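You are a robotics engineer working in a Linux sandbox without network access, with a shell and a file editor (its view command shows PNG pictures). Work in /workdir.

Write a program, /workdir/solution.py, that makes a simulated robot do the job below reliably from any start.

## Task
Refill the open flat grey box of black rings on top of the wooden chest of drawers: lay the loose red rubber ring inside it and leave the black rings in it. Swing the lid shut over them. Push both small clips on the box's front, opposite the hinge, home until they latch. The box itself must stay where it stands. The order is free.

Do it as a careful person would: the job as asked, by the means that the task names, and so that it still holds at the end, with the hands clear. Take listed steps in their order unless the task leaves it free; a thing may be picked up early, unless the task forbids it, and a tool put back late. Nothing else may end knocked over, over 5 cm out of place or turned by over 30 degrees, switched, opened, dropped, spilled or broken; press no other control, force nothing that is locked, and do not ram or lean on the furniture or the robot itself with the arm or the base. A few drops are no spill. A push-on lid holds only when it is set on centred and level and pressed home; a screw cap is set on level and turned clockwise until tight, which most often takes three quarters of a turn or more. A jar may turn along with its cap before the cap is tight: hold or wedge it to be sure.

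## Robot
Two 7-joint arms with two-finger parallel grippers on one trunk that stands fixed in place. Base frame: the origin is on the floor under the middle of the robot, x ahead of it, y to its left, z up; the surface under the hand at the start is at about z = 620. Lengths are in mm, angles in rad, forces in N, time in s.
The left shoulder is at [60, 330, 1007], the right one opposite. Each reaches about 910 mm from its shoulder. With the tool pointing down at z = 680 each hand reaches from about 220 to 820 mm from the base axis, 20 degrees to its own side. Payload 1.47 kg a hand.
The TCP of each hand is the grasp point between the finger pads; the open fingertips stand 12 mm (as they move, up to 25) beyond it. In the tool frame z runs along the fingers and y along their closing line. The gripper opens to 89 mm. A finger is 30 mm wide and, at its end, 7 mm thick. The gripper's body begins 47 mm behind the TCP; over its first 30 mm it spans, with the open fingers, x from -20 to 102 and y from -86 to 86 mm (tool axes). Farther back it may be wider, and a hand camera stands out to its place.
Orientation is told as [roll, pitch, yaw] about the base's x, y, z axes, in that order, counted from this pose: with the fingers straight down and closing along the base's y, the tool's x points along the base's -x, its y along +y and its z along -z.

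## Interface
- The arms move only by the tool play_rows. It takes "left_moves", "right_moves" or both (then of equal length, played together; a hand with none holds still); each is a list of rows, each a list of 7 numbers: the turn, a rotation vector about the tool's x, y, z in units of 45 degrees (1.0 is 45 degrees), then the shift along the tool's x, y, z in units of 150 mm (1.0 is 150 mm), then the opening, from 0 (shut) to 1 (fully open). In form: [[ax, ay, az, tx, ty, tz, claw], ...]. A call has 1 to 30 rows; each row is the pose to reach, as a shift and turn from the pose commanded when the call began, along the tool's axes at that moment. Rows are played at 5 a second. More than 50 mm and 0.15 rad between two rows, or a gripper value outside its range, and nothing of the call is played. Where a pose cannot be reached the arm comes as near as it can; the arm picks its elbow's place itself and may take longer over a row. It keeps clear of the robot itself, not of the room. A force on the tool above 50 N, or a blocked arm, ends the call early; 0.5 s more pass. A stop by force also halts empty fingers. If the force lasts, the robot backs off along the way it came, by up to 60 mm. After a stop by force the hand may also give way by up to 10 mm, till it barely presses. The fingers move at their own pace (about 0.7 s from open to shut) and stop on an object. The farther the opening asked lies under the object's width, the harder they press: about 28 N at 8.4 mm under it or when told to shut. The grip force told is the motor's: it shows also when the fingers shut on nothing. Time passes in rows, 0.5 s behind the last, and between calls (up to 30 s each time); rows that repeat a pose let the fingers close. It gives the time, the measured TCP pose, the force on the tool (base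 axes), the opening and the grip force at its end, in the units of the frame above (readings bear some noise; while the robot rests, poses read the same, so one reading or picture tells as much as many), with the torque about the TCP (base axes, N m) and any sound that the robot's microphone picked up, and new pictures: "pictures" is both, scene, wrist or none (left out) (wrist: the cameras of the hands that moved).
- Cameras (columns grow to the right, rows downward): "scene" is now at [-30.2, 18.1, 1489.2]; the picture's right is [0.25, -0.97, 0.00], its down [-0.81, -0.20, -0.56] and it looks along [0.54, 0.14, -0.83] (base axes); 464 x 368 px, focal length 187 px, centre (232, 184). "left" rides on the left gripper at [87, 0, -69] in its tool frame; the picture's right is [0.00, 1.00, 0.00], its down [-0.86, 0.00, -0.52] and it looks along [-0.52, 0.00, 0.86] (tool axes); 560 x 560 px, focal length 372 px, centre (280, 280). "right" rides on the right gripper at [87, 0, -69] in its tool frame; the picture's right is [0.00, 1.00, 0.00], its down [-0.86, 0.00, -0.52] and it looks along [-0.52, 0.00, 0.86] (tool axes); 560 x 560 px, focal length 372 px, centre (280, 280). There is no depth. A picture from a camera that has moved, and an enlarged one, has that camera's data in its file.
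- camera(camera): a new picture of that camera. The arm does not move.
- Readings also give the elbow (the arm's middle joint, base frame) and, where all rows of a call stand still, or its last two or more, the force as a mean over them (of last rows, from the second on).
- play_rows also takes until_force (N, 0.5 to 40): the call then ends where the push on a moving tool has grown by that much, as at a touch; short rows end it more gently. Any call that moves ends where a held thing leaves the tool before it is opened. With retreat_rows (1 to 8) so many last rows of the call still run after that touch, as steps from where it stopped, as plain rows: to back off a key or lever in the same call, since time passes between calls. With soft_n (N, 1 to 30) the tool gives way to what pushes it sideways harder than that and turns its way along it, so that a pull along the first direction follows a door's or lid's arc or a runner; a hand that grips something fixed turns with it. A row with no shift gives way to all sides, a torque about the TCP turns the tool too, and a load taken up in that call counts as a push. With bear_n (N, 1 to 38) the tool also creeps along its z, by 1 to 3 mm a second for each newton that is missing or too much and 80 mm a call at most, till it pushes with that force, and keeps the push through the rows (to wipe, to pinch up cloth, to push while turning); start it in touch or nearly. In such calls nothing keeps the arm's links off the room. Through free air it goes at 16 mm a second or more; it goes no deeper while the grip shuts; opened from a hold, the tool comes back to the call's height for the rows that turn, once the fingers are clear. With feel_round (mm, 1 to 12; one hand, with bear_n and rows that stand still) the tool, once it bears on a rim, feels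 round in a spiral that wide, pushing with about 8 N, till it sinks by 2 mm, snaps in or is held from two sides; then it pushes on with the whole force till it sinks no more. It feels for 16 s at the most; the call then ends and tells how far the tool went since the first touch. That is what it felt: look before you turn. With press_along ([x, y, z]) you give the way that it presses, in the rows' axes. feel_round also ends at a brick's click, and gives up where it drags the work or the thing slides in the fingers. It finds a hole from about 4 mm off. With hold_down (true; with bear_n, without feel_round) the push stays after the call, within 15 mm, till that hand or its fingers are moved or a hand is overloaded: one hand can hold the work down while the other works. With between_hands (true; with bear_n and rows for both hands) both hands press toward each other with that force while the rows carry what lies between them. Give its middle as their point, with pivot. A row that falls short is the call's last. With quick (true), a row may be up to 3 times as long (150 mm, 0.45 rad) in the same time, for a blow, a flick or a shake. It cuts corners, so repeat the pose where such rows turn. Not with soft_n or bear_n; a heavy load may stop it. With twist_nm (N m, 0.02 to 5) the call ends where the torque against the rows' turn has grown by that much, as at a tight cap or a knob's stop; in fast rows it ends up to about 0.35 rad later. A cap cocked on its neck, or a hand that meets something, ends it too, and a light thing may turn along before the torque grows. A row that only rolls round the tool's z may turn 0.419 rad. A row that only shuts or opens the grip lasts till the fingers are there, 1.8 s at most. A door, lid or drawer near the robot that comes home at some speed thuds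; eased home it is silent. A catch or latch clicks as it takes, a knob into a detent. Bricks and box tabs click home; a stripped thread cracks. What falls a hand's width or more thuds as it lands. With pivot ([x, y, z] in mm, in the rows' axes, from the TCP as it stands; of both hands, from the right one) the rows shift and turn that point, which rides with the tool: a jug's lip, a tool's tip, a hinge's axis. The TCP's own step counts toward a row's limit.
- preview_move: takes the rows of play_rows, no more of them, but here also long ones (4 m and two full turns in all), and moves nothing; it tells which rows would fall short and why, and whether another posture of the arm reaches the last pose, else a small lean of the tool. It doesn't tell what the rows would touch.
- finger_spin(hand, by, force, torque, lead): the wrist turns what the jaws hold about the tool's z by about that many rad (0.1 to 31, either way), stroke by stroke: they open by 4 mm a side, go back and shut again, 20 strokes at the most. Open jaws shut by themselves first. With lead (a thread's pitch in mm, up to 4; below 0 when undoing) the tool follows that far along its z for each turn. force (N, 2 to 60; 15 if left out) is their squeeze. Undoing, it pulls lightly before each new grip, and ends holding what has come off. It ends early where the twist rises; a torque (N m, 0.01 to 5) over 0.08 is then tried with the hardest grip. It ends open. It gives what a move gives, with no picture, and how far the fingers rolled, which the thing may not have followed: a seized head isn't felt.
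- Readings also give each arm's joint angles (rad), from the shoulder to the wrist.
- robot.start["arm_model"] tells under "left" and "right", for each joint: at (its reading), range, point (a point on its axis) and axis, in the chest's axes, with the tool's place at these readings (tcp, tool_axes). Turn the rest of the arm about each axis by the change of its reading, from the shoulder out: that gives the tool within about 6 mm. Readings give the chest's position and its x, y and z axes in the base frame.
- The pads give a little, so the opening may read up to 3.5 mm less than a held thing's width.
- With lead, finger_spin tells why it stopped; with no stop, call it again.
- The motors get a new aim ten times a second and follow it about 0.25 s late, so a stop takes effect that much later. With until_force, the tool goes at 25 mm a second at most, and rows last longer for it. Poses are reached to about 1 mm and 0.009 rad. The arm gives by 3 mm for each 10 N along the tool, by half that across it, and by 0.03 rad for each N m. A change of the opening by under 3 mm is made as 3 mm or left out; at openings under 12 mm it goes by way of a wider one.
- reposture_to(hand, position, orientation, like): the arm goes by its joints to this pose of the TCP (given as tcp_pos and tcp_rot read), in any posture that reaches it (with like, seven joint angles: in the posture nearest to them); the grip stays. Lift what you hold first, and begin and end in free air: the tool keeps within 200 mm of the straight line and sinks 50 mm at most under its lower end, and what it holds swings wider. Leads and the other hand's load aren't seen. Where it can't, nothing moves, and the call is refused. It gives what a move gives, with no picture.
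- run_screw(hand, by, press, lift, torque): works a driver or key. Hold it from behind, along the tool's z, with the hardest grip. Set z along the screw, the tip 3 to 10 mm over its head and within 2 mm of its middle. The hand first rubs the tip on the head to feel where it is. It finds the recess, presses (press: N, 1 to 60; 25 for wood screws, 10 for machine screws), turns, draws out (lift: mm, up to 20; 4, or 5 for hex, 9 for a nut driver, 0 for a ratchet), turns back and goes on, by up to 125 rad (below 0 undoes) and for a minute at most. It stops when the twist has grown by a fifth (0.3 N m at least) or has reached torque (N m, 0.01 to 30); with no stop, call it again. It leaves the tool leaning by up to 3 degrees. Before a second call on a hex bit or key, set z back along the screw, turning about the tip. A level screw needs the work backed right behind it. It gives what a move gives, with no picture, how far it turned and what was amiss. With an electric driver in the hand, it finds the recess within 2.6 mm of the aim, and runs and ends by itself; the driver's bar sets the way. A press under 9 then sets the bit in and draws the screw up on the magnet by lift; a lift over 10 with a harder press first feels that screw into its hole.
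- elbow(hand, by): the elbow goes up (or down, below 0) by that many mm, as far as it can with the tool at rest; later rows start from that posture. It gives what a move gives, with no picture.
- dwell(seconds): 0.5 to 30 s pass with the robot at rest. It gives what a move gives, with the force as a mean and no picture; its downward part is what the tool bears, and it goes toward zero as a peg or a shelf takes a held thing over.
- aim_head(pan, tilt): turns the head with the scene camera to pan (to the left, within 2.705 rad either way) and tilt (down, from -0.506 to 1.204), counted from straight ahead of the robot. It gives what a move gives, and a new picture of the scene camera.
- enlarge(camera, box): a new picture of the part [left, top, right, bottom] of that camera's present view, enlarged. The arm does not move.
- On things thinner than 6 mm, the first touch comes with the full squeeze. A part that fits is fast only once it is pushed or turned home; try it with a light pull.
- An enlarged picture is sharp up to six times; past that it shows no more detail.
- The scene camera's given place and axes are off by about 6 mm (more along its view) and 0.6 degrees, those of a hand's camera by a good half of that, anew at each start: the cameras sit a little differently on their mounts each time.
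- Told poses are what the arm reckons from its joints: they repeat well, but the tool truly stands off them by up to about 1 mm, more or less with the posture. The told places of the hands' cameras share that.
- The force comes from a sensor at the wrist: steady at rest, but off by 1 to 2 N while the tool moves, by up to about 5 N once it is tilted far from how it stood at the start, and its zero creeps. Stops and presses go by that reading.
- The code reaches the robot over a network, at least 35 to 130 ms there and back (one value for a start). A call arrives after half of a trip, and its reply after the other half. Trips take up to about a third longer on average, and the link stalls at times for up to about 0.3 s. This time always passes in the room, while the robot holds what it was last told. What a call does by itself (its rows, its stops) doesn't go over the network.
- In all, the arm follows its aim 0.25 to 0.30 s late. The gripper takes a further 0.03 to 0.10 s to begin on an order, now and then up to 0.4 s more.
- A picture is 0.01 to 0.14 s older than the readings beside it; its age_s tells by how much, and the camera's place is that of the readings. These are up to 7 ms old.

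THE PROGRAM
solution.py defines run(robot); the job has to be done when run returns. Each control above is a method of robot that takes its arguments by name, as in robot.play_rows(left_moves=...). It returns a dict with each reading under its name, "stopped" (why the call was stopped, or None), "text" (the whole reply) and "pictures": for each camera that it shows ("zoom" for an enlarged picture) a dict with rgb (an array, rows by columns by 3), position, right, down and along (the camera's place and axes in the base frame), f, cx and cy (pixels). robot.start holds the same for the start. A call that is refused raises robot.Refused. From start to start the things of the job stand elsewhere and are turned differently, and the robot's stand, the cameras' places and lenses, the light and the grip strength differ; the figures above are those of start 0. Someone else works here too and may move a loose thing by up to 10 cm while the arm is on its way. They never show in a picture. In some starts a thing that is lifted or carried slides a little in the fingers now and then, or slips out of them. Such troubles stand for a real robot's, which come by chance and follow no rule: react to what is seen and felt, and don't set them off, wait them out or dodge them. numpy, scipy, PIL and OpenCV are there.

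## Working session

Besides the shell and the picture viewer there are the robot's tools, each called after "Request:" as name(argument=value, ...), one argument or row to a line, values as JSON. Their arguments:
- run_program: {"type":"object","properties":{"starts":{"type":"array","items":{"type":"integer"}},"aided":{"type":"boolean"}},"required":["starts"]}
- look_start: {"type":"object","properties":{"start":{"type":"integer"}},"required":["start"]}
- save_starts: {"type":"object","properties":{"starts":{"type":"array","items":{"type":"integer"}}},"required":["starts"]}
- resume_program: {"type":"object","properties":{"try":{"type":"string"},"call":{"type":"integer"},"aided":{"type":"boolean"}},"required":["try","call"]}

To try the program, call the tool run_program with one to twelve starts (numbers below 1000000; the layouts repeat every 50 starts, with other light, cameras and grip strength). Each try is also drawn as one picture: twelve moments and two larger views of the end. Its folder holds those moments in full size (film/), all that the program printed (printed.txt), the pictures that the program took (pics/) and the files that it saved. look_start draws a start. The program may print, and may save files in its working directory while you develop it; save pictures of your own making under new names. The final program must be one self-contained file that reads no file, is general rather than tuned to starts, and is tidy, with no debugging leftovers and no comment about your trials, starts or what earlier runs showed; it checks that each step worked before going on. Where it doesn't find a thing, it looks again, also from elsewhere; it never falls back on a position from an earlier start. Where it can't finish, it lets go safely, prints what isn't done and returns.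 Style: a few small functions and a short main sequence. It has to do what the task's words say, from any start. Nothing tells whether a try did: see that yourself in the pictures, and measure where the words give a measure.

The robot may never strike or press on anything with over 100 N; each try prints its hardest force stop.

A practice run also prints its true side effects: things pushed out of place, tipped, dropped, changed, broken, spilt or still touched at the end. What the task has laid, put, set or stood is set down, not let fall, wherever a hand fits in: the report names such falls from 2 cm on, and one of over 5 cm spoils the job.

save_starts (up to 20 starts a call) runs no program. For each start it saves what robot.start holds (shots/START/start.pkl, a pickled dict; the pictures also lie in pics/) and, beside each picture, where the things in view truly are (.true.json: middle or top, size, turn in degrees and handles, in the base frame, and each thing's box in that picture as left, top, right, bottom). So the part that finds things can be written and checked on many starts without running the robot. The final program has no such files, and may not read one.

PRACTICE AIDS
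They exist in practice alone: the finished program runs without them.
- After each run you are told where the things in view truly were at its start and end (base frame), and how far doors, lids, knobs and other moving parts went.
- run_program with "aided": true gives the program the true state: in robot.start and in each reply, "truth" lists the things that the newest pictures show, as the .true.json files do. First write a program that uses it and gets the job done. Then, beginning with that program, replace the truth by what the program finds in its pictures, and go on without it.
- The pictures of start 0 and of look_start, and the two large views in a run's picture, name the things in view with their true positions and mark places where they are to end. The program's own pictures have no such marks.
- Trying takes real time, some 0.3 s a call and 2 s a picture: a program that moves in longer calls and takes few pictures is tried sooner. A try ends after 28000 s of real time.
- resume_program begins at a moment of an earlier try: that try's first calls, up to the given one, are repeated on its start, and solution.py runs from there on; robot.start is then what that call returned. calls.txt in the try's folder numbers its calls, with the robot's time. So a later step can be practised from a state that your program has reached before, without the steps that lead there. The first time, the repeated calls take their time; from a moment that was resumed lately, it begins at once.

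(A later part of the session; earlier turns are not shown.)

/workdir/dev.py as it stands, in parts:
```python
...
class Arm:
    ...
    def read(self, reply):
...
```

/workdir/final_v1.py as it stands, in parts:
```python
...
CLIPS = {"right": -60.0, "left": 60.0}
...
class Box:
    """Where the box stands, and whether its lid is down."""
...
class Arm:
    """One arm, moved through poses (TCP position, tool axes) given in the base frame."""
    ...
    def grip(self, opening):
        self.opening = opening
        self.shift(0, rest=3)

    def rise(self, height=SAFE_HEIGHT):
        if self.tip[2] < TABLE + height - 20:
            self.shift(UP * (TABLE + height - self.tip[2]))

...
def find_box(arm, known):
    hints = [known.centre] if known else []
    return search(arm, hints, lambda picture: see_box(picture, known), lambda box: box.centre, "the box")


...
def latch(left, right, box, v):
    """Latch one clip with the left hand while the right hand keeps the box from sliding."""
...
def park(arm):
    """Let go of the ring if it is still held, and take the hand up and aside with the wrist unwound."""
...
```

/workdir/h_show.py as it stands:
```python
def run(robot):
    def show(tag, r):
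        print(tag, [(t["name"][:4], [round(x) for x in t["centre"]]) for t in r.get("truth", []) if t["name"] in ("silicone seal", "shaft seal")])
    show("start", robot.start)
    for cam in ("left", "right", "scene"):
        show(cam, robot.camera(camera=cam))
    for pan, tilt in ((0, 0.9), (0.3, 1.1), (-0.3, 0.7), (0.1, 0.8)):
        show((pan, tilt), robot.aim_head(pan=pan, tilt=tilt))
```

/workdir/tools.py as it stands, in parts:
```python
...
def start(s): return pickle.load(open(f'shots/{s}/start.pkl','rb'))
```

Request:
resume_program(
  try="056_start43",
  call=61,
  aided=true,
)

```text
start 43: the program ran to its end; ended at 145 s after 7 calls; force stops 0; side effects: none; picture: runs/059_start43/film.png
truly, at the start (base frame, mm): silicone seal middle [367.0, -24.0, 623.0], turned -146.0 degrees; seal box middle [647.0, 85.0, 640.0], turned -121.0 degrees; seal box lid middle [847.0, -34.0, 803.0], turned to 110.0 degrees (shut 0.0, open 110.0); seal box left clip middle [528.0, 225.0, 664.0], turned to 30.0 degrees (shut 0.0, open 80.0); seal box right clip middle [467.0, 122.0, 664.0], turned to 30.0 degrees (shut 0.0, open 80.0)
truly, at the end (base frame, mm): seal box middle [647.0, 86.0, 640.0], turned -121.0 degrees; seal box lid middle [647.0, 86.0, 681.0], turned to -0.0 degrees (shut 0.0, open 110.0); seal box left clip middle [529.0, 227.0, 664.0], turned to 30.1 degrees (shut 0.0, open 80.0); seal box right clip middle [479.0, 117.0, 668.0], turned to 0.0 degrees (shut 0.0, open 80.0); ear defenders middle [450.0, 388.0, 661.0], turned 160.0 degrees; cap middle [450.0, -182.0, 749.0], turned 140.0 degrees; reagent bottle middle [450.0, -182.0, 688.0], turned 140.0 degrees; top sheet stock chest drawer middle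 [541.0, -30.0, 532.0], slid to 0.0 (shut 0.0, open 613.0)
truly, parts that move: seal box lid turns from 0 (shut) to 110 (open) degrees: 110 at the start, -0 to 110 on the way, -0 at the end; seal box left clip turns from 0 (shut) to 80 (open) degrees: 30 at the start, 30 to 30.1 on the way, 30.1 at the end; seal box right clip turns from 0 (shut) to 80 (open) degrees: 30 at the start, 0 to 30 on the way, 0 at the end; top sheet stock chest drawer slides from 0 (shut) to 613 (open) mm: 0 at the start, 0 to 0 on the way, 0 at the end
start []
left []
right []
scene []
(0, 0.9) []
(0.3, 1.1) []
(-0.3, 0.7) []
(0.1, 0.8) []
```

```bash
cd /workdir && cp solution.py h_show.py; cp final_v1.py solution.py
```

```text
(no output)
```

```bash
cd /workdir && python3 -c "
from PIL import Image
a=[Image.open('runs/%s/film.png'%d) for d in ('057_start43','056_start45','056_start49')]
w,h=a[0].size
o=Image.new('RGB',(w,1200))
for k,i in enumerate(a): o.paste(i.crop((0,600,w,1000)),(0,k*400))
o.save('/tmp/a.png')"; ls runs/057_start43 runs/056_start45
```

```text
runs/056_start45:
calls.txt
film
film.png
pics
printed.txt
solution.py

runs/057_start43:
calls.txt
film
film.png
pics
printed.txt
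solution.py
```

View /tmp/a.png

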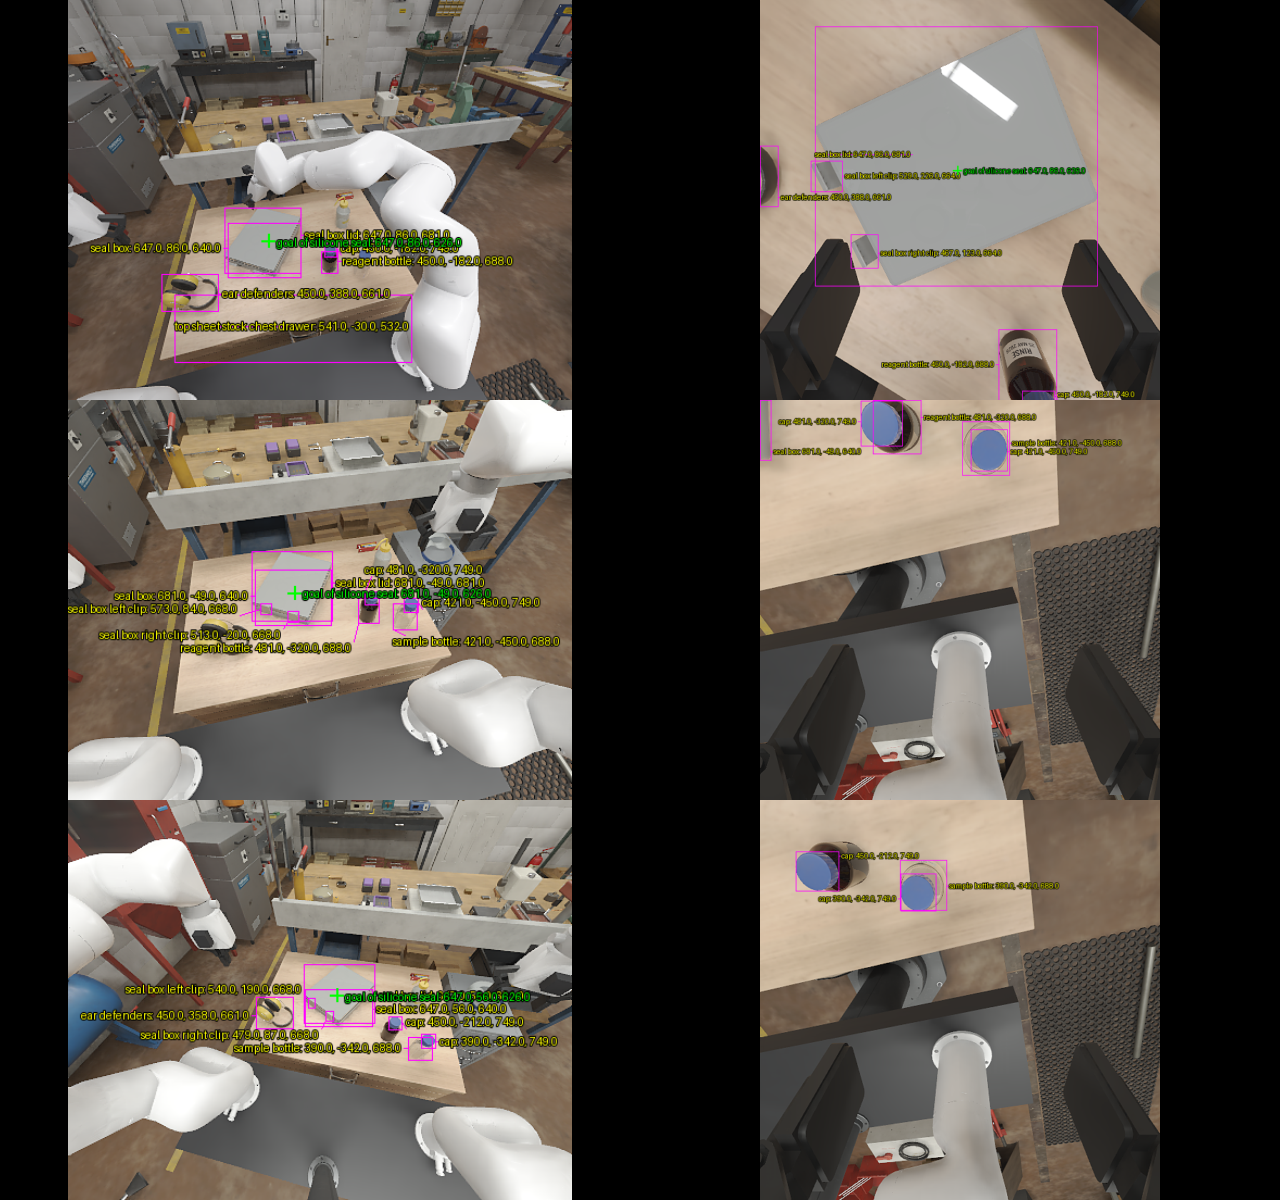

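```bash
cd /workdir && cat > solution.py <<'E'
def run(robot):
    print(robot.start["text"][-600:])
E
```

```text
(no output)
```

Request:
resume_program(
  try="056_start43",
  call=44,
)

```text
start 43: the program ran to its end; ended at 112 s after 0 calls; force stops 0; side effects: seal box lid is still touched; picture: runs/060_start43/film.png
truly, at the start (base frame, mm): silicone seal middle [367.0, -24.0, 623.0], turned -146.0 degrees; seal box middle [647.0, 85.0, 640.0], turned -121.0 degrees; seal box lid middle [847.0, -34.0, 803.0], turned to 110.0 degrees (shut 0.0, open 110.0); seal box left clip middle [528.0, 225.0, 664.0], turned to 30.0 degrees (shut 0.0, open 80.0); seal box right clip middle [467.0, 122.0, 664.0], turned to 30.0 degrees (shut 0.0, open 80.0)
truly, at the end (base frame, mm): seal box middle [647.0, 86.0, 640.0], turned -121.0 degrees; seal box lid middle [647.0, 86.0, 681.0], turned to -0.0 degrees (shut 0.0, open 110.0); seal box left clip middle [529.0, 226.0, 664.0], turned to 30.0 degrees (shut 0.0, open 80.0); seal box right clip middle [467.0, 123.0, 664.0], turned to 30.0 degrees (shut 0.0, open 80.0); top sheet stock chest drawer middle [541.0, -30.0, 532.0], slid to 0.0 (shut 0.0, open 613.0); cap middle [450.0, -182.0, 749.0], turned 140.0 degrees; reagent bottle middle [450.0, -182.0, 688.0], turned 140.0 degrees; second sheet stock chest drawer middle [541.0, -30.0, 431.0], slid to 0.0 (shut 0.0, open 613.0); ear defenders middle [450.0, 388.0, 661.0], turned 160.0 degrees; third sheet stock chest drawer middle [541.0, -30.0, 330.0], slid to 0.0 (shut 0.0, open 613.0); cap middle [390.0, -312.0, 749.0], turned 90.0 degrees; sample bottle middle [390.0, -312.0, 688.0], turned 90.0 degrees
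truly, parts that move: seal box lid turns from 0 (shut) to 110 (open) degrees: 110 at the start, -0 to 110 on the way, -0 at the end; seal box left clip turns from 0 (shut) to 80 (open) degrees: 30 at the start, 30 to 30 on the way, 30 at the end; seal box right clip turns from 0 (shut) to 80 (open) degrees: 30 at the start, 30 to 30 on the way, 30 at the end; top sheet stock chest drawer slides from 0 (shut) to 613 (open) mm: 0 at the start, 0 to 0 on the way, 0 at the end; second sheet stock chest drawer slides from 0 (shut) to 613 (open) mm: 0 at the start, 0 to 0 on the way, 0 at the end; third sheet stock chest drawer slides from 0 (shut) to 613 (open) mm: 0 at the start, 0 to 0 on the way, 0 at the end
2, 0.77, 1.478]
left_elbow: [93.1, 309.9, 1302.1]
right_tcp_pos: [592.4, 38.3, 713.7]
right_tcp_rot: [0.008, 0.538, -2.546]
right_contact_force: [2.5, -5.8, 30.4]
right_still pressing with: 30
right_torque: [-0.33, 0.06, -0.04]
right_gripper_width: 0.0
right_grasp_force: 21.9
right_joint angles: [0.639, 0.813, -0.03, 1.92, 0.021, -0.129, 0.01]
right_elbow: [261.0, -183.0, 1170.2]
left joints allow a turn about the tool's z of: [4.538, -1.571]
chest position: [-0.5, -0.2, 1007.1]
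chest axes: [[1.0, -0.0001, 0.0006], [0.0001, 1.0, 0.0002], [-0.0006, -0.0002, 1.0]]
head pan, tilt: [-0.243, 0.763]
```

Request:
resume_program(
  try="056_start43",
  call=56,
)

```text
start 43: the program ran to its end; ended at 131 s after 0 calls; force stops 0; side effects: seal box lid is still touched; picture: runs/061_start43/film.png
truly, at the start (base frame, mm): silicone seal middle [367.0, -24.0, 623.0], turned -146.0 degrees; seal box middle [647.0, 85.0, 640.0], turned -121.0 degrees; seal box lid middle [847.0, -34.0, 803.0], turned to 110.0 degrees (shut 0.0, open 110.0); seal box left clip middle [528.0, 225.0, 664.0], turned to 30.0 degrees (shut 0.0, open 80.0); seal box right clip middle [467.0, 122.0, 664.0], turned to 30.0 degrees (shut 0.0, open 80.0)
truly, at the end (base frame, mm): seal box middle [647.0, 86.0, 640.0], turned -121.0 degrees; seal box lid middle [647.0, 86.0, 681.0], turned to -0.0 degrees (shut 0.0, open 110.0); seal box left clip middle [529.0, 227.0, 664.0], turned to 30.1 degrees (shut 0.0, open 80.0); seal box right clip middle [479.0, 117.0, 668.0], turned to 0.0 degrees (shut 0.0, open 80.0); top sheet stock chest drawer middle [541.0, -30.0, 532.0], slid to 0.0 (shut 0.0, open 613.0); cap middle [450.0, -182.0, 749.0], turned 140.0 degrees; reagent bottle middle [450.0, -182.0, 688.0], turned 140.0 degrees; second sheet stock chest drawer middle [541.0, -30.0, 431.0], slid to 0.0 (shut 0.0, open 613.0); ear defenders middle [450.0, 388.0, 661.0], turned 160.0 degrees; third sheet stock chest drawer middle [541.0, -30.0, 330.0], slid to 0.0 (shut 0.0, open 613.0); cap middle [390.0, -312.0, 749.0], turned 90.0 degrees; sample bottle middle [390.0, -312.0, 688.0], turned 90.0 degrees
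truly, parts that move: seal box lid turns from 0 (shut) to 110 (open) degrees: 110 at the start, -0 to 110 on the way, -0 at the end; seal box left clip turns from 0 (shut) to 80 (open) degrees: 30 at the start, 30 to 30.1 on the way, 30.1 at the end; seal box right clip turns from 0 (shut) to 80 (open) degrees: 30 at the start, 0 to 30.1 on the way, 0 at the end; top sheet stock chest drawer slides from 0 (shut) to 613 (open) mm: 0 at the start, 0 to 0 on the way, 0 at the end; second sheet stock chest drawer slides from 0 (shut) to 613 (open) mm: 0 at the start, 0 to 0 on the way, 0 at the end; third sheet stock chest drawer slides from 0 (shut) to 613 (open) mm: 0 at the start, 0 to 0 on the way, 0 at the end
-0.007, 0.78, 1.499]
left_elbow: [113.1, 304.9, 1299.1]
right_tcp_pos: [592.4, 38.4, 713.7]
right_tcp_rot: [0.008, 0.536, -2.546]
right_contact_force: [2.2, -5.6, 30.6]
right_still pressing with: 30
right_torque: [-0.33, 0.02, -0.06]
right_gripper_width: 0.0
right_grasp_force: 21.9
right_joint angles: [0.639, 0.813, -0.03, 1.918, 0.021, -0.126, 0.01]
right_elbow: [261.0, -183.0, 1170.2]
left joints allow a turn about the tool's z of: [4.538, -1.571]
chest position: [-0.4, -0.1, 1007.1]
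chest axes: [[1.0, 0.0, 0.0006], [0.0, 1.0, 0.0002], [-0.0006, -0.0002, 1.0]]
head pan, tilt: [-0.243, 0.763]
```

```bash
cd /workdir && cp final_v1.py solution.py
```

```text
(no output)
```

```bash
cd /workdir && cp final_v1.py solution.py && cat >> solution.py <<'E'


def run(robot):
    left = Arm(robot, "left")
    left.opening = 89.0
    left.rise(450)
    park(left)
    left.grip(89.0)
E
tail -1 runs/056_start45/calls.txt; tail -1 runs/056_start49/calls.txt
```

```text
85 179.5 s reposture_to
85 186.0 s reposture_to
```

Request:
resume_program(
  try="056_start43",
  call=56,
)

```text
start 43: the program ran to its end; ended at 137 s after 3 calls; force stops 0; side effects: seal box lid is still touched; picture: runs/062_start43/film.png
truly, at the start (base frame, mm): silicone seal middle [367.0, -24.0, 623.0], turned -146.0 degrees; seal box middle [647.0, 85.0, 640.0], turned -121.0 degrees; seal box lid middle [847.0, -34.0, 803.0], turned to 110.0 degrees (shut 0.0, open 110.0); seal box left clip middle [528.0, 225.0, 664.0], turned to 30.0 degrees (shut 0.0, open 80.0); seal box right clip middle [467.0, 122.0, 664.0], turned to 30.0 degrees (shut 0.0, open 80.0)
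truly, at the end (base frame, mm): seal box middle [647.0, 86.0, 640.0], turned -121.0 degrees; seal box lid middle [647.0, 86.0, 681.0], turned to -0.0 degrees (shut 0.0, open 110.0); seal box left clip middle [529.0, 227.0, 664.0], turned to 30.1 degrees (shut 0.0, open 80.0); seal box right clip middle [479.0, 117.0, 668.0], turned to 0.0 degrees (shut 0.0, open 80.0); top sheet stock chest drawer middle [541.0, -30.0, 532.0], slid to 0.0 (shut 0.0, open 613.0); cap middle [450.0, -182.0, 749.0], turned 140.0 degrees; reagent bottle middle [450.0, -182.0, 688.0], turned 140.0 degrees; second sheet stock chest drawer middle [541.0, -30.0, 431.0], slid to 0.0 (shut 0.0, open 613.0); third sheet stock chest drawer middle [541.0, -30.0, 330.0], slid to 0.0 (shut 0.0, open 613.0); cap middle [390.0, -312.0, 749.0], turned 90.0 degrees; sample bottle middle [390.0, -312.0, 688.0], turned 90.0 degrees; ear defenders middle [450.0, 388.0, 661.0], turned 160.0 degrees
truly, parts that move: seal box lid turns from 0 (shut) to 110 (open) degrees: 110 at the start, -0 to 110 on the way, -0 at the end; seal box left clip turns from 0 (shut) to 80 (open) degrees: 30 at the start, 30 to 30.1 on the way, 30.1 at the end; seal box right clip turns from 0 (shut) to 80 (open) degrees: 30 at the start, 0 to 30 on the way, 0 at the end; top sheet stock chest drawer slides from 0 (shut) to 613 (open) mm: 0 at the start, 0 to 0 on the way, 0 at the end; second sheet stock chest drawer slides from 0 (shut) to 613 (open) mm: 0 at the start, 0 to 0 on the way, 0 at the end; third sheet stock chest drawer slides from 0 (shut) to 613 (open) mm: 0 at the start, 0 to 0 on the way, 0 at the end
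```

Request:
resume_program(
  try="056_start45",
  call=85,
)

```text
start 45: the program ran to its end; ended at 183 s after 2 calls; force stops 0; side effects: none; picture: runs/063_start45/film.png
truly, at the start (base frame, mm): silicone seal middle [275.0, -312.0, 623.0], turned -128.0 degrees; seal box middle [681.0, -51.0, 640.0], turned -120.0 degrees; seal box lid middle [865.0, -158.0, 811.0], turned to 102.4 degrees (shut 0.0, open 110.0); seal box left clip middle [561.0, 88.0, 664.0], turned to 30.0 degrees (shut 0.0, open 80.0); seal box right clip middle [501.0, -15.0, 664.0], turned to 30.0 degrees (shut 0.0, open 80.0); cap middle [481.0, -320.0, 749.0], turned 140.0 degrees
truly, at the end (base frame, mm): seal box middle [681.0, -49.0, 640.0], turned -120.0 degrees; seal box lid middle [681.0, -49.0, 681.0], turned to -0.0 degrees (shut 0.0, open 110.0); seal box left clip middle [573.0, 84.0, 668.0], turned to 0.0 degrees (shut 0.0, open 80.0); seal box right clip middle [513.0, -20.0, 668.0], turned to 0.0 degrees (shut 0.0, open 80.0); cap middle [421.0, -450.0, 749.0], turned 90.0 degrees; cap middle [481.0, -320.0, 749.0], turned 140.0 degrees; sample bottle middle [421.0, -450.0, 688.0], turned 90.0 degrees; reagent bottle middle [481.0, -320.0, 688.0], turned 140.0 degrees
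truly, parts that move: seal box lid turns from 0 (shut) to 110 (open) degrees: 102.4 at the start, -0 to 102.4 on the way, -0 at the end; seal box left clip turns from 0 (shut) to 80 (open) degrees: 30 at the start, 0 to 30.1 on the way, 0 at the end; seal box right clip turns from 0 (shut) to 80 (open) degrees: 30 at the start, 0 to 30.1 on the way, 0 at the end; top sheet stock chest drawer slides from 0 (shut) to 613 (open) mm: 0 at the start, 0 to 0 on the way, 0 at the end; second sheet stock chest drawer slides from 0 (shut) to 613 (open) mm: 0 at the start, 0 to 0 on the way, 0 at the end; third sheet stock chest drawer slides from 0 (shut) to 613 (open) mm: 0 at the start, 0 to 0 on the way, 0 at the end; battery charger switch turns from 0 (shut) to 90 (open) degrees: 0 at the start, 0 to 0 on the way, 0 at the end
```

```bash
cd /workdir && cp solution.py h_park.py; cp final_v1.py solution.py
```

```text
(no output)
```

```bash
cd /workdir && cp final_v1.py solution.py && cat >> solution.py <<'E'


def run(robot):
    left, right = Arm(robot, "left"), Arm(robot, "right")
    box, _ = find_box(right, Box(647, 86, np.radians(-31)))
    left.grip(0.0)
    for v in CLIPS.values():
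        box = latch(left, right, box, v)
    park(right)
    park(left)
E
```

```text
(no output)
```

Request:
resume_program(
  try="056_start43",
  call=37,
)

```text
start 43: the program ran to its end; ended at 186 s after 50 calls; force stops 0; side effects: none; picture: runs/064_start43/film.png
truly, at the start (base frame, mm): silicone seal middle [367.0, -24.0, 623.0], turned -146.0 degrees; seal box middle [647.0, 85.0, 640.0], turned -121.0 degrees; seal box lid middle [847.0, -34.0, 803.0], turned to 110.0 degrees (shut 0.0, open 110.0); seal box left clip middle [528.0, 225.0, 664.0], turned to 30.0 degrees (shut 0.0, open 80.0); seal box right clip middle [467.0, 122.0, 664.0], turned to 30.0 degrees (shut 0.0, open 80.0)
truly, at the end (base frame, mm): seal box middle [647.0, 86.0, 640.0], turned -121.0 degrees; seal box lid middle [647.0, 86.0, 681.0], turned to -0.0 degrees (shut 0.0, open 110.0); seal box left clip middle [540.0, 220.0, 668.0], turned to 0.0 degrees (shut 0.0, open 80.0); seal box right clip middle [479.0, 117.0, 668.0], turned to 0.0 degrees (shut 0.0, open 80.0); cap middle [390.0, -312.0, 749.0], turned 90.0 degrees; cap middle [450.0, -182.0, 749.0], turned 140.0 degrees; sample bottle middle [390.0, -312.0, 688.0], turned 90.0 degrees; ear defenders middle [450.0, 388.0, 661.0], turned 160.0 degrees
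truly, parts that move: seal box lid turns from 0 (shut) to 110 (open) degrees: 110 at the start, -0 to 110 on the way, -0 at the end; seal box left clip turns from 0 (shut) to 80 (open) degrees: 30 at the start, 0 to 30.1 on the way, 0 at the end; seal box right clip turns from 0 (shut) to 80 (open) degrees: 30 at the start, 0 to 30.1 on the way, 0 at the end; top sheet stock chest drawer slides from 0 (shut) to 613 (open) mm: 0 at the start, 0 to 0 on the way, 0 at the end; second sheet stock chest drawer slides from 0 (shut) to 613 (open) mm: 0 at the start, 0 to 0 on the way, 0 at the end; third sheet stock chest drawer slides from 0 (shut) to 613 (open) mm: 0 at the start, 0 to 0 on the way, 0 at the end
```

```bash
cd /workdir && cp solution.py h_clips.py; cp final_v1.py solution.py
```

```text
(no output)
```

```bash
cd /workdir && cmp solution.py runs/056_start49/solution.py && cmp solution.py runs/055_start35/solution.py && echo "solution.py is the validated file"; grep -c "DBG" solution.py; grep -n "print(\|^import\|^from" solution.py; python3 - <<'E'
import glob
for d in sorted(glob.glob('runs/05[56]_start*')):
    L=[l.split() for l in open(d+'/calls.txt') if l.strip()]
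    cams=[i for i,l in enumerate(L) if l[3]=='camera']
    t=[float(l[1]) for l in L[cams[3]:cams[4]]]
    print(d[-2:],len(cams),[round(b-a,1) for a,b in zip(t,t[1:])][6:],repr(open(d+'/printed.txt').read()))
E
```

```text
solution.py is the validated file
0
6:import cv2
7:import numpy as np
8:from scipy import ndimage, optimize, spatial
9:from scipy.spatial.transform import Rotation
672:        print(f"Stopped: {trouble}. Not done: {', '.join(to_do)}.")
35 9 [6.2, 2.3, 2.8, 1.8, 2.1, 2.4] ''
36 9 [6.2, 2.5, 3.1, 1.8, 2.5, 1.6] ''
37 9 [6.3, 2.4, 3.2, 1.7, 2.2, 5.0] ''
38 9 [6.3, 2.5, 3.0, 1.8, 2.3, 2.2] ''
39 9 [6.4, 2.4, 3.4, 1.7, 2.4, 1.5] ''
40 9 [6.2, 2.4, 2.8, 1.8, 2.2, 2.4] ''
41 9 [6.6, 1.8, 2.5, 3.0, 1.9, 2.2, 2.4] ''
42 9 [6.7, 1.8, 2.4, 3.0, 1.8, 2.2, 3.3] ''
43 9 [6.2, 2.4, 3.2, 1.8, 2.4, 1.6] ''
44 9 [6.2, 2.4, 3.0, 1.8, 2.2, 3.2] ''
45 9 [6.7, 1.0, 2.4, 4.2, 1.8, 2.2, 2.6] ''
46 9 [6.7, 1.9, 2.4, 3.5, 1.9, 2.3, 4.0] ''
47 9 [6.7, 1.8, 2.5, 3.7, 1.8, 2.5, 5.0] ''
48 9 [6.4, 2.1, 3.6, 1.7, 2.3, 1.6] ''
49 9 [6.6, 2.5, 3.0, 1.9, 2.4, 4.0] ''
```

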